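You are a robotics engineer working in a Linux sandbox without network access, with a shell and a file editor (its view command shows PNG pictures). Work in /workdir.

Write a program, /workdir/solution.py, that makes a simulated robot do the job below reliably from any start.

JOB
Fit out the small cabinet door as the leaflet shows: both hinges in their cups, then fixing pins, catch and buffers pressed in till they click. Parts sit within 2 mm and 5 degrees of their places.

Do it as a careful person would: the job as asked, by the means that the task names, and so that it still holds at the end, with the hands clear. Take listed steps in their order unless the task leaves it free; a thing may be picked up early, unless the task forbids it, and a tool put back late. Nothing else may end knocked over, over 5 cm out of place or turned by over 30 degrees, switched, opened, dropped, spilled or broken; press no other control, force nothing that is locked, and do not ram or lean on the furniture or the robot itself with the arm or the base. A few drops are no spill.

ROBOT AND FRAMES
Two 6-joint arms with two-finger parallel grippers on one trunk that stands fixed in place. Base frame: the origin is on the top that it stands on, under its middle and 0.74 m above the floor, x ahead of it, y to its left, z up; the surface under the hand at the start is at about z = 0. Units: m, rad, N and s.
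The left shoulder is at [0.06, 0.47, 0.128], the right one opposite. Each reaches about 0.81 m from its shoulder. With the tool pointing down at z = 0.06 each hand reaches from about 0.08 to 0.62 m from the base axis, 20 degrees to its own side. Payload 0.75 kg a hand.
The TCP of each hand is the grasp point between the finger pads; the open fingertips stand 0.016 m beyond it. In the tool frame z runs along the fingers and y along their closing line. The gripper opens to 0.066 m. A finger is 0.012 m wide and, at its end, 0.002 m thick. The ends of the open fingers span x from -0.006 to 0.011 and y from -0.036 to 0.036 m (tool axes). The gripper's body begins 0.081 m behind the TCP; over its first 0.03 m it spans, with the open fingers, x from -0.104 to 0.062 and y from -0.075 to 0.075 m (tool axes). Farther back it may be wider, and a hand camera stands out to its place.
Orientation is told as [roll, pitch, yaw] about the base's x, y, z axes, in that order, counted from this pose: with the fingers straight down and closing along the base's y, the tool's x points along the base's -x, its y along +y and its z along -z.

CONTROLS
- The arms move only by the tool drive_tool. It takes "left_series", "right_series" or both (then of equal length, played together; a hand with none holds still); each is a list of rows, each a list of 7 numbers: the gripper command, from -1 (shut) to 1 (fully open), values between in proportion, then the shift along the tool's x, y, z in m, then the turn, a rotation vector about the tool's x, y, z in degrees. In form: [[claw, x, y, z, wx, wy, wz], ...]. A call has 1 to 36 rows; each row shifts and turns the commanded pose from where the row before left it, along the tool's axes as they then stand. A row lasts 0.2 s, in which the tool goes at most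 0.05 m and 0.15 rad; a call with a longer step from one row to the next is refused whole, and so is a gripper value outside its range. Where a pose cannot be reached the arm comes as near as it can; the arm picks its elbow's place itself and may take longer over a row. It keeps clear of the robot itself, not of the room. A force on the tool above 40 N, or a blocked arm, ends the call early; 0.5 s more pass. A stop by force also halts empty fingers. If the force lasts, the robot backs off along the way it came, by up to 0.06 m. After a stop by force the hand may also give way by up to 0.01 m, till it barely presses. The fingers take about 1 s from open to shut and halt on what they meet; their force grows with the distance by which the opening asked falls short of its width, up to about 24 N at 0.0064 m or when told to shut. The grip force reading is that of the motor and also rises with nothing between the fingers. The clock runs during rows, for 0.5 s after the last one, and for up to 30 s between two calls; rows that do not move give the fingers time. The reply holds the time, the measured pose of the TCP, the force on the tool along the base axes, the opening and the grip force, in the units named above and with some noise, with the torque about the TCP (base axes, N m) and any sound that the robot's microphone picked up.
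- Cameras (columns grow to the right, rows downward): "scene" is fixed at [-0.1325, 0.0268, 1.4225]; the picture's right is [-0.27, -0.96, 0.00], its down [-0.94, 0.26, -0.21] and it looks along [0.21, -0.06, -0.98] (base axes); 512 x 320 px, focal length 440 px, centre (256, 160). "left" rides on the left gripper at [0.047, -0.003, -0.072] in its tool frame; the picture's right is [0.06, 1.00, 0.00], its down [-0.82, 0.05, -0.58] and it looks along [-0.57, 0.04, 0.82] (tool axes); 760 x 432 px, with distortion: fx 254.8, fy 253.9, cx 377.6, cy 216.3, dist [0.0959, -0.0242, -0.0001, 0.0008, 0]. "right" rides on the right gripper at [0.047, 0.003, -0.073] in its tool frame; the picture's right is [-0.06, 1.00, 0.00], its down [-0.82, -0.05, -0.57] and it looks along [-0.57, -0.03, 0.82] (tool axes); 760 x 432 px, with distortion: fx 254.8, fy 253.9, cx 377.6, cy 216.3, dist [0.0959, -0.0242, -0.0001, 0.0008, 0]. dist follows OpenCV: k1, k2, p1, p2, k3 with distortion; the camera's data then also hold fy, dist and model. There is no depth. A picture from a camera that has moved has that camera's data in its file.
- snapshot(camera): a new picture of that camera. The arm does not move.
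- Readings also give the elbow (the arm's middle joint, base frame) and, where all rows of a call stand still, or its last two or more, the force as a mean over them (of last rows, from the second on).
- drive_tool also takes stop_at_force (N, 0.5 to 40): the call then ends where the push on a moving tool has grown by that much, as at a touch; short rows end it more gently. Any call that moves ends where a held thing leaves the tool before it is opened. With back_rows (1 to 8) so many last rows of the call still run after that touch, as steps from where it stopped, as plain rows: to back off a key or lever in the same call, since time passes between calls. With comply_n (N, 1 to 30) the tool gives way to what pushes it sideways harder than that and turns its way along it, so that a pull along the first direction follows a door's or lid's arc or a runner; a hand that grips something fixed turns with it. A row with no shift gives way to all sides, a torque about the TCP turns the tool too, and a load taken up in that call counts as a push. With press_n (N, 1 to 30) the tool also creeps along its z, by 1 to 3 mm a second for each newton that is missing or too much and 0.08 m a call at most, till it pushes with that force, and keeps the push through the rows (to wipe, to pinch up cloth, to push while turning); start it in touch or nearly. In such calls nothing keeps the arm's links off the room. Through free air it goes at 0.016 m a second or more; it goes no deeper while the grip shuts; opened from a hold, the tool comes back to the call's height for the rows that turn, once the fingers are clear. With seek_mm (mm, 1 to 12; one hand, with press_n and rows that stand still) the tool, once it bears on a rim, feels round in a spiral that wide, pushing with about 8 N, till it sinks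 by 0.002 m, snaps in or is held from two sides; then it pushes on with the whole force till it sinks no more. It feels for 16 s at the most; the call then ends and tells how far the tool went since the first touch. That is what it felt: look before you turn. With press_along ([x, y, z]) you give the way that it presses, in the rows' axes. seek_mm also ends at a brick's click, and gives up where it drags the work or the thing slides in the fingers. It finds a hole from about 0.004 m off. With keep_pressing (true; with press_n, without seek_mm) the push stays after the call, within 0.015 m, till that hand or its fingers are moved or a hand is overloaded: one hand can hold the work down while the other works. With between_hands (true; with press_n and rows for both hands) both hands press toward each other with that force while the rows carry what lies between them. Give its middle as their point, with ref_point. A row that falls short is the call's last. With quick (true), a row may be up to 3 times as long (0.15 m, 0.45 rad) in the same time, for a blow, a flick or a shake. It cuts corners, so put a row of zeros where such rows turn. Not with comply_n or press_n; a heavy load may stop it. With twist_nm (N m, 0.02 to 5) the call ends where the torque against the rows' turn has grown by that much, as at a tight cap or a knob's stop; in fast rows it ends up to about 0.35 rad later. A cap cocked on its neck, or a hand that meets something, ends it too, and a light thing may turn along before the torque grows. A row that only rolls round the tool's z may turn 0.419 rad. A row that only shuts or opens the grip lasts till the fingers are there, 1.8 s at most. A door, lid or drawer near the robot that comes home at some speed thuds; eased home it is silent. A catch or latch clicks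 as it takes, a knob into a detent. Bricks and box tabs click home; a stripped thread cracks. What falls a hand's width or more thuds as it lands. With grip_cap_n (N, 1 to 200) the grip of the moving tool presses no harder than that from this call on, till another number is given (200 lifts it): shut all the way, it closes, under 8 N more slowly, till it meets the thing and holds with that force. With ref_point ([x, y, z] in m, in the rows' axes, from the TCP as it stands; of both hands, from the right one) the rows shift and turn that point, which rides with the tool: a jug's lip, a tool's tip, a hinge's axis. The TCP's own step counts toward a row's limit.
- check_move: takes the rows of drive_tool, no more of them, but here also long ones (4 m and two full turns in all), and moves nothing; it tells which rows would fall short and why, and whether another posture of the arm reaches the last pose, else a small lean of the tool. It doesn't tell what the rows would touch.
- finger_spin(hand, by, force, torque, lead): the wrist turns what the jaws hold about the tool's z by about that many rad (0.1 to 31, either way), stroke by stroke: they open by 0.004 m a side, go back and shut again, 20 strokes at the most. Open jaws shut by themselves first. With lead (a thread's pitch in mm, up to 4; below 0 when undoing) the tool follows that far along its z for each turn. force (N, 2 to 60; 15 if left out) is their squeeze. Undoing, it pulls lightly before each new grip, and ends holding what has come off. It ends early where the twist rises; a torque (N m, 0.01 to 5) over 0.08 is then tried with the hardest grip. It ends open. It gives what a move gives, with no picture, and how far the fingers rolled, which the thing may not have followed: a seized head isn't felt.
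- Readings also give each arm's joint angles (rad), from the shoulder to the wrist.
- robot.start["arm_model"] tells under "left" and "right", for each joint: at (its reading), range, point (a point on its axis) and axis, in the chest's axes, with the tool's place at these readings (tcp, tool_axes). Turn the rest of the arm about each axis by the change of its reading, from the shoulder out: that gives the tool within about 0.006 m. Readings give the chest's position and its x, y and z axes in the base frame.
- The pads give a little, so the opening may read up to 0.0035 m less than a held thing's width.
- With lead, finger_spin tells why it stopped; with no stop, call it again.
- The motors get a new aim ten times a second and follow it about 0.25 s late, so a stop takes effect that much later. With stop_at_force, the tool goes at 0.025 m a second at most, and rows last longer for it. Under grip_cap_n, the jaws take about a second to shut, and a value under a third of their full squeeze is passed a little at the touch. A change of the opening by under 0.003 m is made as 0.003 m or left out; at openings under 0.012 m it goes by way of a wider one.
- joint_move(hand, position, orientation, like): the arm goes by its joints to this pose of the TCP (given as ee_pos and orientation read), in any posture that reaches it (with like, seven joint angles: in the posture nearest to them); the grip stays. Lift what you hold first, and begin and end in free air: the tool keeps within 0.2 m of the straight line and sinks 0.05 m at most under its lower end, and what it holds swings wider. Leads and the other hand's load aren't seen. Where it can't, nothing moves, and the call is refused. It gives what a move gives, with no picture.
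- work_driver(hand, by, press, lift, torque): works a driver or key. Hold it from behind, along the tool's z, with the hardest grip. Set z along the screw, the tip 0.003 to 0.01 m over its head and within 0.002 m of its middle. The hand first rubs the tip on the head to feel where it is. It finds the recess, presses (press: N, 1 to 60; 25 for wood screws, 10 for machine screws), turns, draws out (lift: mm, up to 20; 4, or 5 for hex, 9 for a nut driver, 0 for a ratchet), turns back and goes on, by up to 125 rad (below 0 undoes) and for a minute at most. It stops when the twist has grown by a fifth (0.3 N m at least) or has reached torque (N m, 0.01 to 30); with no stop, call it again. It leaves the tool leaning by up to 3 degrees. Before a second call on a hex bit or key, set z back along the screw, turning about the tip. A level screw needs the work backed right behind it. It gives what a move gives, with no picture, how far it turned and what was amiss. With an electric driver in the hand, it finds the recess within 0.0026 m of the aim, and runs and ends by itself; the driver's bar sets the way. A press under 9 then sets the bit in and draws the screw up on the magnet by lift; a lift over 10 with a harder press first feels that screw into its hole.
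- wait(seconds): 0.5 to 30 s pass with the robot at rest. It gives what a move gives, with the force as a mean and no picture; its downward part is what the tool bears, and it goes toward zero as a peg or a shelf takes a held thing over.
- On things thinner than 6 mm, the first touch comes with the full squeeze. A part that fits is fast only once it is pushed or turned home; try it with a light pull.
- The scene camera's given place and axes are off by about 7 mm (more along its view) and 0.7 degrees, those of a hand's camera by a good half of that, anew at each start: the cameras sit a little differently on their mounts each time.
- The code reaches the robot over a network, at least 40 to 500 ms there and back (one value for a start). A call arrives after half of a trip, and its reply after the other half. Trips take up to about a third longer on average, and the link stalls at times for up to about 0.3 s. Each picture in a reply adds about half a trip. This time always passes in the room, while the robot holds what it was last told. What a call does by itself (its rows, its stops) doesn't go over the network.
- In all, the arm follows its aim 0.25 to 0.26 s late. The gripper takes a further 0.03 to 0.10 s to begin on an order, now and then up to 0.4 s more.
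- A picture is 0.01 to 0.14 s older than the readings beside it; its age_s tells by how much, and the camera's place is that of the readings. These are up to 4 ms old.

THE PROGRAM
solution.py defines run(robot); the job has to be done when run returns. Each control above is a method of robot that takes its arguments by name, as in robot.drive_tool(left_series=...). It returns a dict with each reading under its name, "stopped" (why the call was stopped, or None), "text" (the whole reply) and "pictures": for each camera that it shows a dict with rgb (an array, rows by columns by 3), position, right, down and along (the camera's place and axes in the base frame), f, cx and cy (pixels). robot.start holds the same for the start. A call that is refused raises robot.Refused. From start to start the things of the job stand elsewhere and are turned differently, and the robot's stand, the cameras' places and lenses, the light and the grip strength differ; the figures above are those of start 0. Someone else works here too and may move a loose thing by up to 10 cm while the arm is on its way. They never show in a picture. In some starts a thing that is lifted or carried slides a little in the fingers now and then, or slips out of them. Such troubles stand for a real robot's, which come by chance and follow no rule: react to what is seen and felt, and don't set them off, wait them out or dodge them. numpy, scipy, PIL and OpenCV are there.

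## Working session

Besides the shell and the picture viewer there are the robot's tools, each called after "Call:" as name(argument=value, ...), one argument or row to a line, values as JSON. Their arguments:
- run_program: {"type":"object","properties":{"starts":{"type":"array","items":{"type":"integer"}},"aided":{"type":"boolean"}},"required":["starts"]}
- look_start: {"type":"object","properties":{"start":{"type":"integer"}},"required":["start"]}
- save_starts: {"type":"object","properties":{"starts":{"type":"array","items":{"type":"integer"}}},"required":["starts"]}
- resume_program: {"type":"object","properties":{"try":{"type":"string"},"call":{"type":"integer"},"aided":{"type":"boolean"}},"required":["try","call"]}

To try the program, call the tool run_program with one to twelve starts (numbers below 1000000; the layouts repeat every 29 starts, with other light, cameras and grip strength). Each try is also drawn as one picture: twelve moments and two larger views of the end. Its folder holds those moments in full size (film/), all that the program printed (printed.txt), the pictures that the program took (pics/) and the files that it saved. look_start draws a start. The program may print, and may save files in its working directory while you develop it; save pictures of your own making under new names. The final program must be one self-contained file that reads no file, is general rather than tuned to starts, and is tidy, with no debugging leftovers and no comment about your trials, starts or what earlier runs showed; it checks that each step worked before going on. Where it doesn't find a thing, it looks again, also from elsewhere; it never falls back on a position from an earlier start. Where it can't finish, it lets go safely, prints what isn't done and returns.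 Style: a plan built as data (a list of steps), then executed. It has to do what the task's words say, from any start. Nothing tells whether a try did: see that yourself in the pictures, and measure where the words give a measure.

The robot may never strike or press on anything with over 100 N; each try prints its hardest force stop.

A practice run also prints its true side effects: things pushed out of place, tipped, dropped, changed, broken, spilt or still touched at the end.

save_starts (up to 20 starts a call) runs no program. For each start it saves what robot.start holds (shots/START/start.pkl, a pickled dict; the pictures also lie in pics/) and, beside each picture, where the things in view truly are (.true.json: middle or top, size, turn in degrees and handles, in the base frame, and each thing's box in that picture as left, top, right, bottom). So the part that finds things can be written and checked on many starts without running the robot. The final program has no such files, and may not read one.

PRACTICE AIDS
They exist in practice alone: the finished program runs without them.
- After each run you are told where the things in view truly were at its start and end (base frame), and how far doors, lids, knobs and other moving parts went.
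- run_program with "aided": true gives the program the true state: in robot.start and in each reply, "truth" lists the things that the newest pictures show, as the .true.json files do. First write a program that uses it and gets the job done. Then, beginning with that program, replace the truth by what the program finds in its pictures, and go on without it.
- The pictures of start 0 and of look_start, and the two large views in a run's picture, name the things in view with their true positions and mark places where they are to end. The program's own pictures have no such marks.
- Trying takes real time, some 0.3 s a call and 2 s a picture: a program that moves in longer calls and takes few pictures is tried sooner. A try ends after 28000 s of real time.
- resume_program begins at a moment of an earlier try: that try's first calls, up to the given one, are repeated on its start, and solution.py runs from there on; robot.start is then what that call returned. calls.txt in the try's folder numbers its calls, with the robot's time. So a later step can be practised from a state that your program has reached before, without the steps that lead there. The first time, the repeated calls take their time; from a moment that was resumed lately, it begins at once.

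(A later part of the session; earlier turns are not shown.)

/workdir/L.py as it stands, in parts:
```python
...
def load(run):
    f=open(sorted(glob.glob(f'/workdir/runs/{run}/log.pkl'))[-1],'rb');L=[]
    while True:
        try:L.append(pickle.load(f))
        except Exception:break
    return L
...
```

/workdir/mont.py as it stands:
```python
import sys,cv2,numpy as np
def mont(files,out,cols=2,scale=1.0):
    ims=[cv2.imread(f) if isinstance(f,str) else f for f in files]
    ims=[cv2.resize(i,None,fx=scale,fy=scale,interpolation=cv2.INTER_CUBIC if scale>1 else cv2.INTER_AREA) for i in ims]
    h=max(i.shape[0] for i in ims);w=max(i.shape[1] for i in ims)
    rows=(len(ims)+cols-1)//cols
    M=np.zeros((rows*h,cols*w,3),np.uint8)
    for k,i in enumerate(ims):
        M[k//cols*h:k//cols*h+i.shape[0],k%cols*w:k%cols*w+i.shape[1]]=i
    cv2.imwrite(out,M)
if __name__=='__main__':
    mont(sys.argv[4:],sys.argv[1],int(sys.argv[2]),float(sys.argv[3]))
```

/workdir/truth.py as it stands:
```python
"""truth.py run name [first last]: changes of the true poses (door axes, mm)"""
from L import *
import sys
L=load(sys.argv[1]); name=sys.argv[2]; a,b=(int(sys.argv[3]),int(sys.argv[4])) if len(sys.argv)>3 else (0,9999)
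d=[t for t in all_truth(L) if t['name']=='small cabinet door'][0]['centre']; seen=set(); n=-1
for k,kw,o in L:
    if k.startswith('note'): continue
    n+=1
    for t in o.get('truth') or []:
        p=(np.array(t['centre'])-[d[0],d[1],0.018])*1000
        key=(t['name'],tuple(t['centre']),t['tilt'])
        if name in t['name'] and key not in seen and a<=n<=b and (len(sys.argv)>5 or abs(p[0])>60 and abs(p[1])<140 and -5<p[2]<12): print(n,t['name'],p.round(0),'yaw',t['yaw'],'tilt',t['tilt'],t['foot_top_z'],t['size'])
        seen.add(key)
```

```bash
cd /workdir && python3 truth.py 013_start10 hinge 0 200 | tail -4; python3 truth.py 013_start10 fixing 100 200 | tail -4; cat runs/012_start0/printed.txt runs/012_start13/printed.txt runs/012_start10/printed.txt; awk '$1>=75 && $1<=290' runs/012_start0/trace.txt | grep -v "  look \|settle\|look_in" | cut -c1-190 | head -130
```

```text
38 pin-on hinge [101.  90.   3.] yaw -90.0 tilt 2 [0.004, 0.038] [0.068, 0.075, 0.03]
59 pin-on hinge [101. -90.   3.] yaw -90.0 tilt 1 [0.006, 0.037] [0.068, 0.075, 0.03]
60 pin-on hinge [101. -90.   4.] yaw -90.0 tilt 0 [0.006, 0.037] [0.068, 0.075, 0.03]
108 pin-on hinge [101.  90.   4.] yaw -90.0 tilt 0 [0.007, 0.037] [0.068, 0.075, 0.03]
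106 fixing pin [72. 64.  5.] yaw -146.0 tilt 3 [0.011, 0.035] [0.012, 0.012, 0.023]
107 fixing pin [72. 64.  5.] yaw -146.0 tilt 2 [0.011, 0.034] [0.012, 0.012, 0.023]
107 fixing pin [ 72. 116.   2.] yaw 77.0 tilt 1 [0.008, 0.031] [0.012, 0.012, 0.023]
108 fixing pin [71. 64.  1.] yaw -147.0 tilt 1 [0.007, 0.031] [0.012, 0.012, 0.023]
hinge 1: the hinge has moved
hinge 1: the hinge has moved
buffer 1: no hand gets at the buffer
fixing pin 3: the right arm was stopped on its way
fixing pin 3: no hand gets at the pin
fixing pin 3: no hand gets at the pin
fixing pin 3: the right arm was stopped on its way
fixing pin 4: no hand gets at the pin
fixing pin 4: no hand gets at the pin
fixing pin 4: what looked like a pin is none
fixing pin 4: no hand gets at the pin
hinge 2: the hinge does not find its hole
catch: the fingers did not close on the catch as they should
 109    153    loose hinge@[347.6 369.9 15.8] m0.92 yaw-38 zx[-0.01, -0.01, 1.0]
 109    153    loose hinge@[100.8 231.4 16.2] m0.88 yaw-191 zx[-0.01, 0.02, 1.0]
 109    153    loose pin@[140.9 73.6 6.0] m1.00 yaw-75 zx[1.0, -0.0, -0.02]
 109    153    loose buffer@[117.3 -342.0 7.5] m1.00 yaw19 zx[1.0, -0.01, 0.01]
 109    153    loose pin@[275.9 -410.2 6.0] m0.94 yaw-7 zx[1.0, -0.01, 0.01]
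 109    153    loose pin@[363.0 -393.1 6.0] m0.93 yaw-61 zx[1.0, 0.01, -0.04]
 109    153    loose pin@[176.2 -424.4 6.0] m0.91 yaw-50 zx[1.0, -0.01, -0.02]
 109    153    loose buffer@[371.6 -156.1 7.5] m0.90 yaw-227 zx[1.0, -0.01, 0.0]
 109    153    loose catch@[136.0 -100.2 8.0] m0.90 yaw-72 zx[0.99, 0.11, 0.03]
 109    153    loose buffer@[122.5 201.5 7.7] m0.47 yaw85 zx[1.0, -0.0, 0.01]
 109    153    loose buffer@[160.4 433.5 7.6] m0.46 yaw62 zx[1.0, 0.01, 0.01]
 109    153  fit(hinge 1)
 109    153   inspect(hinge@[347.6 369.9 15.8] m0.92 yaw-38 zx[-0.01, -0.01, 1.0])
 111    170    moved right [300.0 -400.0 230.0] az10 t0
 113    172    moved left [384.9 361.9 110.2] az-19 t12
 114    172    found hinge@[347.7 370.3 15.3] m0.88 yaw-38 zx[-0.01, 0.0, 1.0]
 114    172    measure(hinge@[347.7 370.3 15.3] m0.88 yaw-38 zx[-0.01, 0.0, 1.0], )
 116    176     moved left [426.5 405.4 69.4] az21 t48
 117    176     fit hinge@[347.7 370.3 14.8] m0.48 yaw-38 zx[-0.01, 0.0, 1.0] moved [-0.0 0.0 -0.5] [0.2, 0.0, 0.0]
 117    176     fit hinge@[347.6 370.3 15.1] m0.48 yaw-38 zx[-0.0, 0.0, 1.0] moved [-0.0 -0.0 -0.1] [0.2, 0.1, -0.0]
 117    176    measure -> hinge@[347.6 370.3 15.1] m0.48 yaw-38 zx[-0.0, 0.0, 1.0] 
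 117    176   inspect -> hinge@[347.6 370.3 15.1] m0.48 yaw-38 zx[-0.0, 0.0, 1.0] 
 117    176   fitting_holds(hinge@[347.6 370.3 15.1] m0.48 yaw-38 zx[-0.0, 0.0, 1.0], [362.1 114.1 18.0] az179 t0) -> <4:<2:1.0000 hold(left (23, 0, 13) w16.2 f1 l25 g6.5)>> 0.0s
 117    176   stage(hinge@[347.6 370.3 15.1] m0.48 yaw-38 zx[-0.0, 0.0, 1.0], <4:<2:1.0000 hold(left (23, 0, 13) w16.2 f1 l25 g6.5)>>)
 117    176    spots(hinge@[347.6 370.3 15.1] m0.48 yaw-38 zx[-0.0, 0.0, 1.0], <4:<2:1.0000 hold(left (23, 0, 13) w16.2 f1 l25 g6.5)>>) -> <216:<2:1.3068 [283.4 16.3 29.5] az-31 t0>> 0.6s
 117    176    fetchings(hinge@[347.6 370.3 15.1] m0.48 yaw-38 zx[-0.0, 0.0, 1.0]) -> <90:<2:1.0000 hold(left (23, 0, 13) w16.2 f1 l0 g6.5)>> 0.2s
 117    176    pick(hinge@[347.6 370.3 15.1] m0.48 yaw-38 zx[-0.0, 0.0, 1.0], <4:hold(left (23, 0, 13) w16.2 f1 l0 g6.5)>)
 119    181     moved left [354.3 365.2 56.4] az-38 t0
 120    181     fit hinge@[348.2 370.1 15.1] m0.00 yaw-37 zx[-0.0, 0.0, 1.0] moved [0.6 -0.3 0.0] [-0.0, 0.0, 0.4]
 120    181    !! pick the hinge has moved
 120    181   !! stage the hinge has moved
 120    181  !! fit the hinge has moved
 120    181  recover()
 121    183  fit(hinge 1)
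 121    183   inspect(hinge@[100.8 231.4 16.2] m0.88 yaw-191 zx[-0.01, 0.02, 1.0])
 124    187    moved left [137.9 222.7 110.6] az-20 t12
 125    187    found hinge@[100.9 232.2 16.1] m0.84 yaw-191 zx[-0.02, 0.0, 1.0]
 125    187    measure(hinge@[100.9 232.2 16.1] m0.84 yaw-191 zx[-0.02, 0.0, 1.0], )
 127    191     moved left [183.3 206.8 70.2] az-20 t48
 128    191     fit hinge@[101.0 232.1 15.9] m0.79 yaw-191 zx[-0.01, 0.0, 1.0] moved [0.1 -0.1 -0.2] [0.3, 0.9, -0.1]
 128    191     fit hinge@[100.9 232.2 15.4] m0.78 yaw-191 zx[-0.0, 0.0, 1.0] moved [-0.1 0.1 0.2] [-0.0, -0.0, -0.0]
 128    191    measure -> hinge@[100.9 232.2 15.4] m0.78 yaw-191 zx[-0.0, 0.0, 1.0] 
 128    191   inspect -> hinge@[100.9 232.2 15.4] m0.78 yaw-191 zx[-0.0, 0.0, 1.0] 
 128    191   fitting_holds(hinge@[100.9 232.2 15.4] m0.78 yaw-191 zx[-0.0, 0.0, 1.0], [362.1 114.1 18.0] az179 t0) -> <4:<2:1.0000 hold(left (23, 0, 13) w16.2 f1 l25 g6.5)>> 0.0s
 128    191   stage(hinge@[100.9 232.2 15.4] m0.78 yaw-191 zx[-0.0, 0.0, 1.0], <4:<2:1.0000 hold(left (23, 0, 13) w16.2 f1 l25 g6.5)>>)
 128    191    spots(hinge@[100.9 232.2 15.4] m0.78 yaw-191 zx[-0.0, 0.0, 1.0], <4:<2:1.0000 hold(left (23, 0, 13) w16.2 f1 l25 g6.5)>>) -> <216:<2:1.3068 [283.4 16.3 29.5] az-31 t0>> 0.6s
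 128    191    fetchings(hinge@[100.9 232.2 15.4] m0.78 yaw-191 zx[-0.0, 0.0, 1.0]) -> <42:<2:0.8346 hold(left (23, 0, 13) w16.2 f1 l24 g6.5)>> 0.1s
 128    191    pick(hinge@[100.9 232.2 15.4] m0.78 yaw-191 zx[-0.0, 0.0, 1.0], <4:hold(left (23, 0, 13) w16.2 f1 l24 g6.5)>)
 130    200     moved left [95.4 233.3 57.8] az169 t24
 131    200     fit hinge@[100.8 232.0 15.9] m0.63 yaw-191 zx[-0.0, 0.01, 1.0] moved [-0.1 -0.2 0.5] [-0.8, 0.1, 0.1]
 133    203     lower(left[95.3 233.5 52.4] w29.1 F[1.5, -1.9, 0.7], [95.4 233.3 40.2] az168 t24) -> -0.0009 left[95.3 232.9 39.3] w29.1 F[-0.5, -0.6, 2.1]
 134    204     lower(left[95.3 232.9 39.3] w29.1 F[-0.5, -0.6, 2.1], [95.4 233.3 36.2] az168 t24) -> -0.0006 left[95.0 233.8 35.6] w29.1 F[1.0, -0.4, 2.2]
 136    206    pick -> left[93.9 234.2 63.5] w15.1 F[-0.5, -0.5, -3.6] 
 136    206    lay_down(left[93.9 234.2 63.5] w15.1 F[-0.5, -0.5, -3.6], <216:<2:1.3068 [283.4 16.3 29.5] az-31 t0>>)
 138    209     moved left [262.4 28.9 74.0] az149 t24
 139    209      fit hinge@[269.4 26.6 57.0] m0.59 yaw-211 zx[0.02, -0.01, 1.0] moved [-0.8 -0.1 -1.7] [1.0, 0.8, -0.4]
 140    212     lower(left[263.9 30.3 77.7] w15.1 F[-3.1, 6.3, -0.2], [262.4 28.9 54.9] az149 t24) -> -0.0003 left[263.6 27.5 54.6] w15.1 F[-0.1, -0.8, 0.9]
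 142    214     let_go(left[263.6 27.5 54.6] w15.1 F[-0.1, -0.8, 0.9]) -> hinge@[268.7 23.8 34.1] m1.00 yaw-211 zx[0.02, -0.01, 1.0] left[262.9 27.1 79.6] w24.1 F[-0.2, 0.2, -3.2]
 142    214    lay_down -> hinge@[268.7 23.8 34.1] m1.00 yaw-211 zx[0.02, -0.01, 1.0] left[262.9 27.1 79.6] w24.1 F[-0.2, 0.2, -3.2]
 142    214   stage -> hinge@[268.7 23.8 34.1] m1.00 yaw-211 zx[0.02, -0.01, 1.0] 
 142    214   inspect(hinge@[268.7 23.8 34.1] m1.00 yaw-211 zx[0.02, -0.01, 1.0])
 146    228    moved left [260.7 61.1 128.6] az95 t12
 147    228    found hinge@[269.5 24.4 33.1] m0.65 yaw-210 zx[-0.32, -0.02, 0.95]; pin@[140.3 74.0 6.0] m0.53 yaw-78 zx[1.0, 0.0, 0.01]
 147    228    measure(hinge@[269.5 24.4 33.1] m0.65 yaw-210 zx[-0.32, -0.02, 0.95], )
 147    228    measure -> hinge@[269.5 24.4 33.1] m0.65 yaw-210 zx[-0.32, -0.02, 0.95] 
 147    228   inspect -> hinge@[269.5 24.4 33.1] m0.65 yaw-210 zx[-0.32, -0.02, 0.95] 
 147    228   pick(hinge@[269.5 24.4 33.1] m0.65 yaw-210 zx[-0.32, -0.02, 0.95], <3:hold(left (23, 0, 13) w16.2 f1 l25 g6.5)>)
 150    242    moved left [262.3 28.1 73.3] az150 t25
 151    242    fit hinge@[270.3 22.6 33.8] m0.33 yaw-211 zx[-0.28, 0.01, 0.96] moved [0.9 -1.8 0.7] [-0.5, 2.5, -0.4]
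 151    242   !! pick the hinge has moved
 151    242  !! fit the hinge has moved
 151    242  recover()
 151    242  fit(hinge 1)
 151    242   inspect(hinge@[269.5 24.4 33.1] m0.65 yaw-210 zx[-0.32, -0.02, 0.95])
 154    245    moved left [239.3 47.7 127.5] az135 t12
 155    245    found pin@[140.6 73.6 6.0] m1.00 yaw-76 zx[1.0, 0.01, 0.0]; hinge@[269.6 23.5 33.5] m0.61 yaw-211 zx[-0.02, 0.01, 1.0]
 155    245    measure(hinge@[269.6 23.5 33.5] m0.61 yaw-211 zx[-0.02, 0.01, 1.0], )
 155    245     fit hinge@[269.7 23.5 33.1] m0.60 yaw-211 zx[-0.01, 0.0, 1.0] moved [0.1 -0.0 -0.1] [-0.3, -0.3, -0.0]
 155    245    measure -> hinge@[269.7 23.5 33.1] m0.60 yaw-211 zx[-0.01, 0.0, 1.0] 
 155    245   inspect -> hinge@[269.7 23.5 33.1] m0.60 yaw-211 zx[-0.01, 0.0, 1.0] 
 155    245   fitting_holds(hinge@[269.7 23.5 33.1] m0.60 yaw-211 zx[-0.01, 0.0, 1.0], [362.1 114.1 18.0] az179 t0) -> <4:<2:1.0000 hold(left (23, 0, 13) w16.2 f1 l25 g6.5)>> 0.0s
 155    245   pick(hinge@[269.7 23.5 33.1] m0.60 yaw-211 zx[-0.01, 0.0, 1.0], <3:hold(left (23, 0, 13) w16.2 f1 l25 g6.5)>)
 157    249    moved left [265.0 26.3 75.4] az149 t25
 158    249    fit hinge@[268.9 23.6 32.4] m0.55 yaw-211 zx[0.01, 0.02, 1.0] moved [-0.9 0.2 -0.6] [-0.2, 1.1, 0.5]
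 161    254    lower(left[264.9 25.9 66.9] w29.1 F[-4.3, 6.4, -0.6], [264.4 26.6 56.9] az149 t25) -> 0.0012 left[265.5 25.5 58.1] w29.1 F[3.8, -7.9, -0.4]
 165    258    lower(left[264.7 25.6 56.4] w29.1 F[-1.0, -0.3, -0.3], [264.4 26.6 52.9] az149 t25) -> -0.0005 left[264.5 26.3 52.4] w29.1 F[3.6, -6.5, 0.6]
 167    261   pick -> left[263.8 26.7 80.4] w15.1 F[-0.1, -0.4, -2.6] 
 167    261   insert(left[263.8 26.7 80.4] w15.1 F[-0.1, -0.4, -2.6], [362.1 114.1 18.0] az179 t0)
 170    270    moved left [385.8 113.7 62.0] az-1 t25
 171    270     fit hinge@[378.5 114.4 45.7] m0.61 yaw-1 zx[0.0, -0.01, 1.0] moved [-0.9 0.4 -0.3] [-1.1, -0.5, -0.2]
 176    276     fit hinge@[379.2 113.6 38.8] m0.63 yaw-1 zx[-0.02, -0.02, 1.0] moved [-0.9 0.1 1.1] [-0.4, 1.4, -0.6]
 180    282    lower(left[387.5 113.3 51.4] w15.1 F[0.4, 1.1, 0.4], [387.5 112.9 43.4] az-1 t25, 0.0020) -> 0.0036 left[388.4 112.5 47.0] w15.1 F[-1.9, 2.1, 6.2]
 182    283     fit hinge@[378.2 113.9 34.4] m0.62 yaw-1 zx[-0.0, 0.01, 1.0] moved [-0.2 -0.2 0.2] [0.4, 0.3, 0.2]
 185    286     fit hinge@[380.3 113.9 36.9] m0.61 yaw-0 zx[0.0, 0.01, 1.0] moved [0.1 0.1 -0.1] [0.1, -0.1, 0.1]
 187    289    lower(left[387.4 113.5 52.0] w15.1 F[0.9, -1.3, -1.5], [387.6 113.1 43.3] az-1 t26, 0.0020) -> -0.0017 left[387.8 113.7 41.6] w15.1 F[0.4, -1.5, 1.0]
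 188    290    lower(left[387.8 113.7 41.6] w15.1 F[0.4, -1.5, 1.0], [387.6 113.1 37.8] az-1 t26, 0.0020) -> 0.0000 left[387.3 113.6 37.8] w15.1 F[0.4, -1.3, 4.2]
 190    293    let_go(left[387.3 113.6 37.8] w15.1 F[0.4, -1.3, 4.2]) -> hinge@[379.4 114.2 21.6] m1.00 yaw-1 zx[0.0, -0.0, 1.0] left[386.5 113.4 66.5] w24.1 F[0.0, -0.2, -2.1]
 190    293   insert -> hinge@[379.7 113.8 21.6] m1.00 yaw-1 zx[0.0, 0.0, 1.0] left[386.5 113.4 66.5] w24.1 F[0.0, -0.2, -2.1]
 190    293  fit(hinge 2)
 190    293   inspect(hinge@[347.6 370.3 15.1] m0.48 yaw-38 zx[-0.0, 0.0, 1.0])
 193    297    moved left [385.4 375.6 109.5] az1 t12
 194    297    found hinge@[328.8 295.6 13.8] m0.78 yaw-49 zx[-0.41, -0.04, 0.91]
 196    300    moved left [365.8 304.9 203.2] az7 t12
 197    300    found hinge@[328.7 294.9 14.8] m0.89 yaw-49 zx[-0.41, -0.04, 0.91]
 200    303    moved left [365.7 304.1 109.2] az7 t12
 201    303    found hinge@[328.4 295.2 14.4] m0.83 yaw-49 zx[-0.41, -0.05, 0.91]
 201    303    measure(hinge@[328.4 295.2 14.4] m0.83 yaw-49 zx[-0.41, -0.05, 0.91], )
 203    306     moved left [403.1 338.4 68.5] az27 t48
 204    306     fit hinge@[328.2 295.4 12.9] m0.83 yaw-49 zx[-0.42, -0.06, 0.91] moved [-0.2 0.2 -1.4] [0.1, 0.8, 0.0]
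 204    306    measure -> hinge@[328.2 295.4 12.9] m0.83 yaw-49 zx[-0.42, -0.06, 0.91] 
 204    306   inspect -> hinge@[328.2 295.4 12.9] m0.83 yaw-49 zx[-0.42, -0.06, 0.91] 
 204    306   fitting_holds(hinge@[328.2 295.4 12.9] m0.83 yaw-49 zx[-0.42, -0.06, 0.91], [359.5 -65.9 18.0] az179 t0) -> <7:<2:1.0000 hold(right (23, 0, 13) w16.2 f1 l25 g6.5)>> 0.0s
 204    306   stage(hinge@[328.2 295.4 12.9] m0.83 yaw-49 zx[-0.42, -0.06, 0.91], <7:<2:1.0000 hold(right (23, 0, 13) w16.2 f1 l25 g6.5)>>)
 204    306    spots(hinge@[328.2 295.4 12.9] m0.83 yaw-49 zx[-0.42, -0.06, 0.91], <7:<2:1.0000 hold(right (23, 0, 13) w16.2 f1 l25 g6.5)>>) -> <216:<2:1.3068 [272.5 8.3 29.5] az-76 t0>> 0.5
 204    306    fetchings(hinge@[328.2 295.4 12.9] m0.83 yaw-49 zx[-0.42, -0.06, 0.91]) -> <93:<2:1.0000 hold(left (23, 0, 13) w16.2 f1 l0 g6.5)>> 0.2s
 204    306    pick(hinge@[328.2 295.4 12.9] m0.83 yaw-49 zx[-0.42, -0.06, 0.91], <4:hold(left (23, 0, 13) w16.2 f1 l0 g6.5)>)
 206    312     moved left [336.7 287.1 51.2] az-49 t3
 207    312     fit hinge@[328.8 294.9 12.5] m0.61 yaw-49 zx[-0.41, -0.05, 0.91] moved [0.5 -0.5 -0.5] [0.1, -0.7, -0.1]
 209    315     lower(left[337.6 286.3 43.9] w29.1 F[-0.4, 0.0, 0.8], [337.0 286.6 32.8] az-49 t3) -> -0.0005 left[336.2 286.4 32.3] w29.1 F[0.3, -1.1, 2.1]
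 211    317     lower(left[336.8 286.8 31.7] w29.1 F[0.9, 0.6, 0.2], [337.0 286.6 28.8] az-49 t3) -> -0.0006 left[337.1 286.7 28.1] w29.1 F[0.7, -0.6, 2.0]
 213    320    pick -> left[336.7 288.2 55.9] w15.1 F[0.4, 1.0, -3.0] 
 213    320    lay_down(left[336.7 288.2 55.9] w15.1 F[0.4, 1.0, -3.0], <216:<2:1.3068 [272.5 8.3 29.5] az-76 t0>>)
 215    326     moved left [264.5 27.6 73.2] az149 t24
 216    326      fit hinge@[267.9 25.0 58.1] m0.58 yaw-211 zx[0.02, -0.0, 1.0] moved [-0.8 0.0 -0.9] [1.2, 1.4, 0.0]
 217    328     lower(left[265.0 27.0 76.7] w15.1 F[-4.1, 5.7, -1.2], [264.5 27.6 53.7] az149 t24) -> -0.0001 left[263.9 27.1 53.6] w15.1 F[-0.5, -0.5, 1.4]
 219    331     let_go(left[263.9 27.1 53.6] w15.1 F[-0.5, -0.5, 1.4]) -> hinge@[266.9 24.9 34.7] m1.00 yaw-211 zx[0.03, -0.01, 1.0] left[264.8 25.1 82.3] w24.1 F[0.1, 1.9, -2.4]
 219    331    lay_down -> hinge@[266.9 24.9 34.7] m1.00 yaw-211 zx[0.03, -0.01, 1.0] left[264.8 25.1 82.3] w24.1 F[0.1, 1.9, -2.4]
 219    331   stage -> hinge@[266.9 24.9 34.7] m1.00 yaw-211 zx[0.03, -0.01, 1.0] 
 219    331   inspect(hinge@[266.9 24.9 34.7] m1.00 yaw-211 zx[0.03, -0.01, 1.0])
 223    345    moved left [259.0 62.2 129.1] az95 t12
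```

```bash
cd /workdir && awk '$1>=223 && $1<=262' runs/012_start0/trace.txt | grep -v "  look \|look_in" | cut -c1-190 | head -50; python3 truth.py 012_start0 hinge 205 275 all; grep -n "no hand gets at the buffer" -B14 runs/012_start0/trace.txt | cut -c1-190 | head -30
```

```text
 223    345    moved left [259.0 62.2 129.1] az95 t12
 224    345    found hinge@[267.9 25.3 33.6] m0.69 yaw-211 zx[-0.02, 0.0, 1.0]; pin@[140.2 73.8 6.1] m0.70 yaw-79 zx[1.0, 0.01, 0.03]
 224    345    measure(hinge@[267.9 25.3 33.6] m0.69 yaw-211 zx[-0.02, 0.0, 1.0], )
 224    345     fit hinge@[267.8 25.4 33.2] m0.64 yaw-211 zx[0.0, 0.0, 1.0] moved [-0.1 0.1 0.0] [-0.0, 0.0, -0.1]
 224    345    measure -> hinge@[267.8 25.4 33.2] m0.64 yaw-211 zx[0.0, 0.0, 1.0] 
 224    345   inspect -> hinge@[267.8 25.4 33.2] m0.64 yaw-211 zx[0.0, 0.0, 1.0] 
 224    345   pick(hinge@[267.8 25.4 33.2] m0.64 yaw-211 zx[0.0, 0.0, 1.0], <6:hold(right (23, 0, 13) w16.2 f1 l25 g6.5)>)
 226    351    moved left [300.0 400.0 230.0] az-10 t0
 228    357    moved right [264.9 27.1 75.9] az149 t40
 229    357    fit hinge@[267.9 25.2 33.0] m0.49 yaw-211 zx[0.02, -0.01, 1.0] moved [0.1 -0.2 -0.2] [1.2, 0.8, 0.3]
 230    359    settle([265.1 26.6 69.8] az150 t40) -> 0.0013 right[264.6 27.9 69.9] w29.1 F[-0.8, -1.9, 1.5]
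 231    360    lower(right[264.6 27.9 69.9] w29.1 F[-0.8, -1.9, 1.5], [265.1 26.6 57.8] az150 t40) -> 0.0019 right[264.9 27.6 59.7] w29.1 F[0.1, 1.0, 1.9]
 234    364    settle([265.1 26.6 56.8] az150 t40) -> 0.0015 right[264.5 27.0 58.8] w29.1 F[1.7, 2.8, -1.0]
 235    366    lower(right[264.5 27.0 58.8] w29.1 F[1.7, 2.8, -1.0], [265.1 26.6 53.8] az150 t40) -> -0.0002 right[264.7 26.9 53.6] w29.1 F[1.7, 0.9, 1.4]
 237    368   pick -> right[264.3 28.2 80.1] w15.1 F[-0.9, 0.5, -3.3] 
 237    368   insert(right[264.3 28.2 80.1] w15.1 F[-0.9, 0.5, -3.3], [359.5 -65.9 18.0] az179 t0)
 239    375    moved right [381.3 -66.2 65.2] az-1 t39
 240    375     fit hinge@[378.0 -68.4 39.4] m0.52 yaw-1 zx[-0.01, -0.02, 1.0] moved [2.4 -0.8 -0.8] [-0.3, -0.7, -0.2]
 242    378    settle([379.2 -65.5 57.9] az-1 t38, [37.6 -0.7 16.2]) -> 0.0007 right[379.2 -65.3 57.1] w15.1 F[-2.1, -4.0, 0.0]
 243    378     fit hinge@[377.3 -66.3 36.5] m0.50 yaw-1 zx[-0.01, -0.01, 1.0] moved [0.0 0.1 -0.0] [-0.2, -0.1, -0.1]
 243    378    settle([379.2 -65.7 57.0] az-1 t38, [37.6 -0.7 16.3]) -> 0.0005 right[379.6 -65.5 57.0] w15.1 F[-2.1, -4.0, 0.0]
 244    380    lower(right[379.6 -65.5 57.0] w15.1 F[-2.1, -4.0, 0.0], [379.2 -65.7 48.0] az-1 t38, 0.0020) -> 0.0033 right[379.7 -62.6 51.3] w15.1 F[0.5, 0.9, 4.4]
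 246    381     fit hinge@[378.0 -64.4 39.3] m0.52 yaw-0 zx[-0.0, 0.01, 1.0] moved [-0.1 0.0 0.1] [0.2, 0.3, 0.1]
 251    387    settle([379.2 -65.7 57.9] az-1 t38, [37.7 -0.6 16.1]) -> 0.0006 right[379.7 -66.1 57.9] w15.1 F[1.0, 1.2, -0.1]
 252    387     fit hinge@[377.3 -66.8 37.4] m0.47 yaw-0 zx[0.01, -0.0, 1.0] moved [0.0 0.0 0.1] [-0.3, -0.3, 0.1]
 255    391    settle([379.3 -65.8 56.8] az-1 t38, [37.6 -0.7 16.1]) -> 0.0006 right[378.9 -65.6 56.9] w15.1 F[2.4, 3.9, -2.1]
 256    394    lower(right[378.9 -65.6 56.9] w15.1 F[2.4, 3.9, -2.1], [379.3 -65.8 47.8] az-1 t38, 0.0020) -> 0.0021 right[378.3 -65.4 49.9] w15.1 F[-2.9, -5.2, 4.5]
 257    395    lower(right[378.3 -65.4 49.9] w15.1 F[-2.9, -5.2, 4.5], [379.3 -65.8 42.3] az-1 t38, 0.0020) -> 0.0040 right[380.1 -65.2 46.3] w15.1 F[0.8, 2.1, 7.1]
 259    398    let_go(right[380.1 -65.2 46.3] w15.1 F[0.8, 2.1, 7.1]) -> hinge@[378.0 -65.4 25.6] m1.00 yaw-1 zx[0.0, 0.01, 1.0] right[378.6 -68.3 74.1] w24.1 F[0.6, -0.5, -1.8]
 259    398   insert -> hinge@[377.2 -66.2 21.6] m1.00 yaw-1 zx[0.0, 0.0, 1.0] right[378.6 -68.3 74.1] w24.1 F[0.6, -0.5, -1.8]
 259    398  fit(fixing pin 1)
 259    398   inspect(pin@[275.9 -410.2 6.0] m0.94 yaw-7 zx[1.0, -0.01, 0.01])
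 262    403    moved right [307.8 -416.5 54.7] az-5 t12
212 pin-on hinge [ 46. 271.  -5.] yaw -138.0 tilt 24 [-0.018, 0.044] [0.068, 0.075, 0.03]
213 pin-on hinge [ 46. 272.  23.] yaw -138.0 tilt 24 [0.01, 0.072] [0.068, 0.075, 0.03]
214 pin-on hinge [ 47. 271.  24.] yaw -138.0 tilt 24 [0.011, 0.073] [0.068, 0.075, 0.03]
215 pin-on hinge [-10.   0.  41.] yaw 60.0 tilt 1 [0.044, 0.075] [0.068, 0.075, 0.03]
217 pin-on hinge [-11.   0.  18.] yaw 60.0 tilt 1 [0.02, 0.052] [0.068, 0.075, 0.03]
218 pin-on hinge [-11.   0.  15.] yaw 60.0 tilt 0 [0.018, 0.049] [0.068, 0.075, 0.03]
236 pin-on hinge [-12.  -1.  15.] yaw 60.0 tilt 0 [0.018, 0.049] [0.068, 0.075, 0.03]
237 pin-on hinge [-12.   1.  42.] yaw 60.0 tilt 0 [0.045, 0.076] [0.068, 0.075, 0.03]
238 pin-on hinge [-12.   1.  43.] yaw 60.0 tilt 0 [0.045, 0.076] [0.068, 0.075, 0.03]
239 pin-on hinge [ 99. -92.  23.] yaw -89.0 tilt 3 [0.024, 0.058] [0.068, 0.075, 0.03]
240 pin-on hinge [ 99. -92.  23.] yaw -89.0 tilt 2 [0.024, 0.058] [0.068, 0.075, 0.03]
241 pin-on hinge [ 99. -90.  22.] yaw -89.0 tilt 3 [0.023, 0.057] [0.068, 0.075, 0.03]
242 pin-on hinge [ 98. -90.  20.] yaw -89.0 tilt 3 [0.021, 0.055] [0.068, 0.075, 0.03]
244 pin-on hinge [ 99. -86.  14.] yaw -89.0 tilt 2 [0.015, 0.05] [0.068, 0.075, 0.03]
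245 pin-on hinge [ 99. -88.  23.] yaw -89.0 tilt 2 [0.023, 0.058] [0.068, 0.075, 0.03]
247 pin-on hinge [ 99. -89.  23.] yaw -89.0 tilt 2 [0.023, 0.058] [0.068, 0.075, 0.03]
248 pin-on hinge [ 98. -91.  21.] yaw -89.0 tilt 2 [0.022, 0.056] [0.068, 0.075, 0.03]
249 pin-on hinge [ 97. -92.  20.] yaw -89.0 tilt 3 [0.021, 0.055] [0.068, 0.075, 0.03]
250 pin-on hinge [ 97. -91.  20.] yaw -89.0 tilt 3 [0.021, 0.056] [0.068, 0.075, 0.03]
251 pin-on hinge [ 99. -90.  21.] yaw -89.0 tilt 2 [0.022, 0.056] [0.068, 0.075, 0.03]
253 pin-on hinge [ 98. -90.  16.] yaw -89.0 tilt 2 [0.017, 0.051] [0.068, 0.075, 0.03]
254 pin-on hinge [ 98. -90.  18.] yaw -89.0 tilt 2 [0.019, 0.054] [0.068, 0.075, 0.03]
255 pin-on hinge [ 98. -89.  20.] yaw -89.0 tilt 2 [0.021, 0.055] [0.068, 0.075, 0.03]
256 pin-on hinge [ 97. -90.  14.] yaw -89.0 tilt 4 [0.013, 0.05] [0.068, 0.075, 0.03]
257 pin-on hinge [ 98. -90.  11.] yaw -89.0 tilt 9 [0.008, 0.05] [0.068, 0.075, 0.03]
258 pin-on hinge [103. -90.   2.] yaw -90.0 tilt 21 [-0.009, 0.049] [0.068, 0.075, 0.03]
259 pin-on hinge [101.  90.   3.] yaw -90.0 tilt 4 [0.003, 0.038] [0.068, 0.075, 0.03]
259 pin-on hinge [103. -90.   3.] yaw -90.0 tilt 20 [-0.008, 0.049] [0.068, 0.075, 0.03]
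598- 634    930     look right[138.0 -297.5 36.1] w66.1 F[-1.6, -3.1, -0.5] drift [0.0 0.0 0.0]
599- 634    930     fit buffer@[117.3 -341.2 8.4] m0.98 yaw20 zx[0.99, 0.13, -0.04] moved [0.1 -0.1 1.1] [7.0, 1.4, 0.7]
600- 634    930     fit buffer@[117.2 -341.3 7.6] m0.93 yaw19 zx[1.0, 0.0, -0.0] moved [-0.2 -0.1 0.1] [0.0, -0.0, -0.5]
601- 634    930    measure -> buffer@[117.2 -341.3 7.6] m0.93 yaw19 zx[1.0, 0.0, -0.0] 
602- 634    930   inspect -> buffer@[117.2 -341.3 7.6] m0.93 yaw19 zx[1.0, 0.0, -0.0] 
603- 634    930   fitting_holds(buffer@[117.2 -341.3 7.6] m0.93 yaw19 zx[1.0, 0.0, -0.0], [192.5 156.5 18.0] az179 t0) -> <4:<2:0.8545 hold(left (0, 0, 5.5) w15 f1 l52 g6.5)>> 0.1s
604- 634    930   stage(buffer@[117.2 -341.3 7.6] m0.93 yaw19 zx[1.0, 0.0, -0.0], <4:<2:0.8545 hold(left (0, 0, 5.5) w15 f1 l52 g6.5)>>)
605- 634    930    spots(buffer@[117.2 -341.3 7.6] m0.93 yaw19 zx[1.0, 0.0, -0.0], <4:<2:0.8545 hold(left (0, 0, 5.5) w15 f1 l52 g6.5)>>) -> <216:<2:1.1196 [268.0 24.7 25.5] az74 t90>> 0.4s
606- 634    930    fetchings(buffer@[117.2 -341.3 7.6] m0.93 yaw19 zx[1.0, 0.0, -0.0]) -> <12:<2:0.7266 hold(right (0, 0, 5.5) w15 f1 l-24 g6.5)>> 0.1s
607- 634    930    pick(buffer@[117.2 -341.3 7.6] m0.93 yaw19 zx[1.0, 0.0, -0.0], <4:hold(right (0, 0, 5.5) w15 f-1 l24 g6.5)>)
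608- 635    930     no way right [112.5 -343.0 41.4] az-161 t24 refused 0.8s
609- 636    930     no way right [117.7 -341.2 38.9] az19 t24 refused 0.2s
610- 637    930     no way right [118.4 -340.9 38.0] az19 t34 refused 0.2s
611- 638    930     no way right [114.0 -342.4 41.2] az-161 t36 refused 0.4s
612: 638    930    !! pick no hand gets at the buffer
613: 638    930   !! stage no hand gets at the buffer
614: 638    930  !! fit no hand gets at the buffer
```

```bash
cd /workdir && awk '$1>=372 && $1<=470' runs/012_start13/trace.txt | grep -v "  look \|look_in\|settle" | awk '/no way/{n++; if(n>3) next} !/no way/{n=0} {print}' | cut -c1-230 | head -90
```

```text
 373    542    moved left [300.0 400.0 230.0] az-10 t0
 376    547    moved right [158.4 -366.5 58.6] az3 t24
 377    547    found pin@[115.6 -360.1 6.2] m0.92 yaw-218 zx[1.0, -0.0, 0.04]; pin@[163.0 -217.1 6.1] m0.50 yaw-211 zx[1.0, 0.0, 0.02]
 377    547    measure(pin@[115.6 -360.1 6.2] m0.92 yaw-218 zx[1.0, -0.0, 0.04], )
 378    547     no way right [123.4 -350.0 73.5] az-157 t25 refused 0.9s
 379    547     no way right [126.4 -353.2 73.5] az-177 t25 refused 0.4s
 381    549     drive 8  False right[168.7 -360.7 55.3] w64.3 F[12.4, 6.2, 2.2] ['stops so far: 1, the hardest at 48 N', "stopped in row 4 (right hand): the force on the tool passed its limit at 48 N (the readings are from after t
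 381    549    !! measure the right arm was stopped on its way
 381    549   !! inspect the right arm was stopped on its way
 381    549  !! fit the right arm was stopped on its way
 381    549  recover()
 382    551   drive 4  True right[167.4 -362.2 85.9] w65.3 F[2.1, 1.2, -3.8] ['stops so far: 1, the hardest at 48 N']
 382    551  fit(fixing pin 3)
 382    551   inspect(pin@[115.6 -360.1 6.2] m0.92 yaw-218 zx[1.0, -0.0, 0.04])
 383    551    no way right [159.4 -363.8 58.8] az3 t24 refused 0.1s
 385    553    drive 6  True right[157.0 -348.4 59.0] w65.6 F[-2.2, -0.8, -0.3] ['stops so far: 1, the hardest at 48 N']
 385    553    moved right [158.0 -348.6 58.8] az23 t24
 386    553    found pin@[115.1 -359.9 6.3] m0.94 yaw-218 zx[1.0, 0.02, 0.05]; catch@[238.5 -280.7 7.8] m0.89 yaw-222 zx[1.0, 0.0, -0.03]
 386    553    measure(pin@[115.1 -359.9 6.3] m0.94 yaw-218 zx[1.0, 0.02, 0.05], )
 387    553     no way right [122.9 -349.8 73.7] az-157 t25 refused 0.7s
 388    553     no way right [160.5 -401.3 36.7] az-37 t48 refused 0.2s
 389    553     no way right [125.9 -353.0 73.7] az-177 t25 refused 0.3s
 393    557     drive 8  True right[143.9 -314.8 48.8] w65.6 F[-1.2, -2.8, 0.8] ['stops so far: 1, the hardest at 48 N']
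 393    557     moved right [144.6 -314.8 48.8] az63 t36
 394    557     fit pin@[115.1 -359.8 7.2] m0.90 yaw-218 zx[1.0, 0.02, 0.03] moved [0.0 0.1 0.9] [0.6, 1.1, -0.4]
 394    557     fit pin@[114.9 -360.0 6.1] m0.86 yaw-218 zx[1.0, 0.0, 0.0] moved [-0.2 -0.2 0.1] [-0.0, 0.0, -0.0]
 394    557    measure -> pin@[114.9 -360.0 6.1] m0.86 yaw-218 zx[1.0, 0.0, 0.0] 
 394    557   inspect -> pin@[114.9 -360.0 6.1] m0.86 yaw-218 zx[1.0, 0.0, 0.0] 
 394    557   fitting_holds(pin@[114.9 -360.0 6.1] m0.86 yaw-218 zx[1.0, 0.0, 0.0], [353.3 -92.8 20.0] az180 t0) -> <4:<2:0.8686 hold(right (0, 0, 6) w12 f1 l52 g6.5)>> 0.1s
 394    557   stage(pin@[114.9 -360.0 6.1] m0.86 yaw-218 zx[1.0, 0.0, 0.0], <4:<2:0.8686 hold(right (0, 0, 6) w12 f1 l52 g6.5)>>)
 394    557    spots(pin@[114.9 -360.0 6.1] m0.86 yaw-218 zx[1.0, 0.0, 0.0], <4:<2:0.8686 hold(right (0, 0, 6) w12 f1 l52 g6.5)>>) -> <216:<2:0.9750 [272.6 22.3 24.0] az-75 t90>> 0.3s
 394    557    fetchings(pin@[114.9 -360.0 6.1] m0.86 yaw-218 zx[1.0, 0.0, 0.0]) -> <6:<2:0.2884 hold(right (0, 0, -1.3) w22.6 f-1 l-24 g6.5)>> 0.1s
 394    557    pick(pin@[114.9 -360.0 6.1] m0.86 yaw-218 zx[1.0, 0.0, 0.0], <4:hold(right (0, 0, -1.3) w22.6 f-1 l-24 g6.5)>)
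 395    557     no way right [118.2 -355.8 38.9] az52 t24 refused 0.3s
 396    557     no way right [118.2 -355.8 38.9] az52 t24 refused 0.1s
 397    557     no way right [118.2 -355.8 38.9] az52 t24 refused 0.1s
 398    557    !! pick no hand gets at the pin
 398    557   !! stage no hand gets at the pin
 398    557  !! fit no hand gets at the pin
 398    557  recover()
 399    559   drive 4  True right[143.9 -314.9 77.9] w65.6 F[0.0, -0.1, -2.7] ['stops so far: 1, the hardest at 48 N']
 399    559  fit(fixing pin 3)
 399    559   inspect(pin@[163.0 -217.1 6.1] m0.50 yaw-211 zx[1.0, 0.0, 0.02])
 401    561    drive 5  True right[179.1 -190.5 65.8] w65.6 F[-1.5, -3.3, 0.3] ['stops so far: 1, the hardest at 48 N']
 401    561    moved right [180.7 -190.2 66.6] az68 t12
 402    561    found pin@[161.4 -217.8 6.4] m0.83 yaw-210 zx[1.0, 0.01, -0.08]; catch@[237.3 -281.1 7.6] m0.71 yaw-224 zx[1.0, 0.02, -0.04]
 402    561    measure(pin@[161.4 -217.8 6.4] m0.83 yaw-210 zx[1.0, 0.01, -0.08], )
 404    565     drive 11  True right[172.2 -226.3 75.7] w65.6 F[2.7, 2.0, 0.5] ['stops so far: 1, the hardest at 48 N']
 404    565     moved right [170.8 -226.5 73.7] az108 t25
 405    565     fit pin@[161.9 -217.9 6.5] m0.84 yaw-210 zx[0.99, -0.11, -0.01] moved [0.5 -0.1 0.2] [3.7, -6.4, -0.3]
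 405    565     fit pin@[161.9 -217.8 6.1] m0.70 yaw-210 zx[1.0, 0.0, -0.0] moved [-0.0 0.1 0.1] [0.0, 0.0, 0.3]
 405    565    measure -> pin@[161.9 -217.8 6.1] m0.70 yaw-210 zx[1.0, 0.0, -0.0] 
 405    565   inspect -> pin@[161.9 -217.8 6.1] m0.70 yaw-210 zx[1.0, 0.0, -0.0] 
 405    565   fitting_holds(pin@[161.9 -217.8 6.1] m0.70 yaw-210 zx[1.0, 0.0, -0.0], [353.3 -92.8 20.0] az180 t0) -> <4:<2:0.8686 hold(right (0, 0, 6) w12 f1 l52 g6.5)>> 0.1s
 405    565   stage(pin@[161.9 -217.8 6.1] m0.70 yaw-210 zx[1.0, 0.0, -0.0], <4:<2:0.8686 hold(right (0, 0, 6) w12 f1 l52 g6.5)>>)
 405    565    spots(pin@[161.9 -217.8 6.1] m0.70 yaw-210 zx[1.0, 0.0, -0.0], <4:<2:0.8686 hold(right (0, 0, 6) w12 f1 l52 g6.5)>>) -> <216:<2:0.9750 [272.6 22.3 24.0] az-75 t90>> 0.3s
 405    565    fetchings(pin@[161.9 -217.8 6.1] m0.70 yaw-210 zx[1.0, 0.0, -0.0]) -> <0:> 0.1s
 405    565    pick(pin@[161.9 -217.8 6.1] m0.70 yaw-210 zx[1.0, 0.0, -0.0], <0:>)
 405    565    !! pick no hand gets at the pin
 405    565   !! stage no hand gets at the pin
 405    565  !! fit no hand gets at the pin
 405    565  recover()
 405    565  fit(fixing pin 3)
 405    565   inspect(pin@[114.9 -360.0 6.1] m0.86 yaw-218 zx[1.0, 0.0, 0.0])
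 407    569    drive 13  True right[141.2 -324.1 56.8] w65.6 F[-1.2, -3.2, -0.7] ['stops so far: 1, the hardest at 48 N']
 407    569    moved right [139.9 -323.8 58.7] az63 t24
 408    569    found pin@[114.9 -360.3 6.5] m0.93 yaw-219 zx[1.0, 0.02, -0.04]; pin@[162.1 -217.9 5.9] m0.89 yaw-213 zx[1.0, -0.0, 0.03]; buffer@[152.2 -278.8 7.3] m0.88 yaw-138 zx[1.0, 0.01, -0.06]; catch@[238.5 -281.1 7.6] m0.74
 408    569    measure(pin@[114.9 -360.3 6.5] m0.93 yaw-219 zx[1.0, 0.02, -0.04], )
 409    569     no way right [164.4 -381.4 49.0] az-17 t36 refused 0.9s
 410    569     no way right [125.7 -353.4 73.9] az-177 t25 refused 0.4s
 411    569     no way right [122.7 -350.1 73.9] az-157 t25 refused 0.3s
 415    574     drive 11  False right[163.6 -358.2 50.6] w65.6 F[0.3, 0.7, 0.2] ["right hand out of reach, approached as far as the arm can: row 10 (row 10: the arm would meet the robot's body; short by 0.003 m and 0.087 rad)", 's
 415    574    !! measure the right arm was stopped on its way
 415    574   !! inspect the right arm was stopped on its way
 415    574  !! fit the right arm was stopped on its way
 415    574  recover()
 416    576   drive 4  True right[162.1 -359.9 79.4] w65.6 F[-0.4, -0.9, -2.7] ['stops so far: 1, the hardest at 48 N']
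 416    576  fit(fixing pin 4)
 416    576   inspect(pin@[114.9 -360.3 6.5] m0.93 yaw-219 zx[1.0, 0.02, -0.04])
 417    576    no way right [158.7 -363.8 59.2] az3 t24 refused 0.2s
 419    577    drive 3  True right[158.1 -347.3 60.0] w65.6 F[2.5, 1.7, -0.8] ['stops so far: 1, the hardest at 48 N']
 419    577    moved right [157.2 -348.6 59.2] az23 t24
 420    577    found catch@[238.6 -280.9 7.9] m0.92 yaw-222 zx[1.0, 0.01, -0.03]; pin@[115.3 -360.1 6.2] m0.88 yaw-218 zx[1.0, -0.01, 0.05]; pin@[155.1 -422.4 6.0] m0.46 yaw-232 zx[1.0, -0.01, 0.01]; pin@[161.3 -447.8 6.1] m0.40 y
 420    577    measure(pin@[115.3 -360.1 6.2] m0.88 yaw-218 zx[1.0, -0.01, 0.05], )
 421    577     no way right [123.2 -350.0 73.6] az-157 t25 refused 0.8s
 422    577     no way right [160.7 -401.6 36.7] az-37 t48 refused 0.3s
 423    577     no way right [126.2 -353.3 73.6] az-177 t25 refused 0.4s
 427    581     drive 8  True right[144.8 -315.5 47.8] w65.6 F[-1.5, -3.1, -0.9] ['stops so far: 1, the hardest at 48 N']
 427    581     moved right [144.9 -315.1 48.7] az63 t36
 428    581     fit pin@[115.2 -360.0 6.6] m0.86 yaw-217 zx[0.97, -0.22, 0.05] moved [-0.2 0.1 0.4] [9.8, -7.2, 0.8]
```

```bash
cd /workdir && python3 - <<'E'
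from L import *
for run,ns in (('012_start0',(635,636,637,638)),('012_start13',(378,380,381,383,388,395,414,415))):
    L=load(run); calls=[x for x in L if not x[0].startswith('note')]
    for n in ns:
        t=calls[n][2]['text']
        print(run,n,calls[n][0],len(list(calls[n][1].values())[0]),[l for l in t.split('\n') if not l.startswith(('left','chest','right_e','right_g','right_o','t:'))])
print(L[0][2]['arm_model']['right'])
E
ls runs/012_start13/film
```

```text
012_start0 635 check_move 26 ["right hand would fall short: row 21, 22, 23, 24, 25, 26 (row 21: the arm would meet the robot's body; short by 0.002 m and 0.105 rad; no clear posture reaches the last pose from here; it does with the tool turned by [-0.227, -0.087, 0.087] rad about the base axes)"]
012_start0 636 check_move 10 ["right hand would fall short: row 10 (row 10: the arm would meet the robot's body; short by 0.02 m and 0.0 rad; no clear posture reaches the last pose from here; it does with the tool turned by [-0.227, -0.087, 0.087] rad about the base axes)"]
012_start0 637 check_move 10 ["right hand would fall short: row 10 (row 10: the arm would meet the robot's body; short by 0.017 m and 0.0 rad; another posture of the arm reaches the last pose)"]
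012_start0 638 check_move 26 ["right hand would fall short: row 23, 24, 25, 26 (row 23: the arm would meet the robot's body; short by 0.003 m and 0.105 rad; no clear posture reaches the last pose from here; it does with the tool turned by [-0.209, -0.087, 0.14] rad about the base axes)"]
012_start13 378 check_move 19 ["right hand would fall short: row 9, 10, 11, 12, 13, 14, 15, 16, 17, 18, 19 (row 9: the arm would meet the robot's body; short by 0.002 m and 0.14 rad; no clear posture reaches the last pose from here)"]
012_start13 380 check_move 9 ['every row is in reach']
012_start13 381 drive_tool 8 ['right_wrist_force: [12.4, 6.2, 2.2]', 'right_ft_torque: [-0.26, 0.5, 0.57]', 'right_joint angles: [0.375, -0.199, 0.0, 2.517, 0.358, 1.272, 0.337]', "right joints allow a turn about the tool's z of: [0.0, -2.094]", 'stops so far: 1, the hardest at 48 N', "stopped in row 4 (right hand): the force on the tool passed its limit at 48 N (the readings are from after the stop) (hand on the robot's body); the commanded pose is now the measured one"]
012_start13 383 check_move 4 ["right hand would fall short: row 2, 3 (row 2: the arm would meet the robot's body; short by 0.01 m and 0.087 rad; no clear posture reaches the last pose from here; it does with the tool turned by [-0.471, -0.035, 0.227] rad about the base axes)"]
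012_start13 388 check_move 13 ["right hand would fall short: row 4, 5, 6, 7, 8, 9, 10, 11, 12 (row 4: the arm would meet the robot's body; short by 0.006 m and 0.087 rad; no clear posture reaches the last pose from here)"]
012_start13 395 check_move 4 ["right hand would fall short: row 3 (row 3: the arm would meet the robot's body; short by 0.003 m and 0.017 rad; another posture of the arm reaches the last pose)"]
012_start13 414 check_move 12 ['every row is in reach']
012_start13 415 drive_tool 11 ['right_wrist_force: [0.3, 0.7, 0.2]', 'right_ft_torque: [0.07, -0.1, 0.02]', 'right_joint angles: [0.555, -0.056, 0.0, 2.423, 0.236, 1.363, 0.187]', "right hand out of reach, approached as far as the arm can: row 10 (row 10: the arm would meet the robot's body; short by 0.003 m and 0.087 rad)", "right joints allow a turn about the tool's z of: [0.0, -1.571]", 'stops so far: 1, the hardest at 48 N']
{'at': [0.85608, -0.00733, 0.0, 1.28578, 0.0007, 1.87361, 0.85312], 'range': [[-3.05433, 3.05433], [-1.81514, 1.22173], [0.0, 0.0], [0.03491, 3.10669], [-3.05433, 3.05433], [-1.8326, 2.19911], [-3.05433, 3.05433]], 'point': [[0.06, -0.47, -0.048], [0.06, -0.47, 0.0], [0.06, -0.47, 0.0], [0.0976, -0.4267, 0.3005], [0.2231, -0.282, 0.3581], [0.2859, -0.2097, 0.3869], [0.2851, -0.2105, 0.2822]], 'axis': [[0.0, 0.0, 1.0], [-0.7553, 0.6554, 0.0], [0.0, 0.0, 0.0], [-0.7553, 0.6554, 0.0], [0.6276, 0.7232, 0.2882], [-0.7554, 0.6553, 0.0006], [-0.0073, -0.0075, -0.9999]], 'slides': [False, False, False, False, False, False, False], 'tcp': [0.2845, -0.2112, 0.1872], 'tool_axes': [[-1.0, -0.0022, 0.0065], [-0.0023, 1.0, -0.0075], [-0.0065, -0.0075, -1.0]]}
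00_0s.png
01_39s.png
02_71s.png
03_111s.png
04_168s.png
05_239s.png
06_299s.png
07_412s.png
08_569s.png
09_737s.png
10_820s.png
11_948s.png
```

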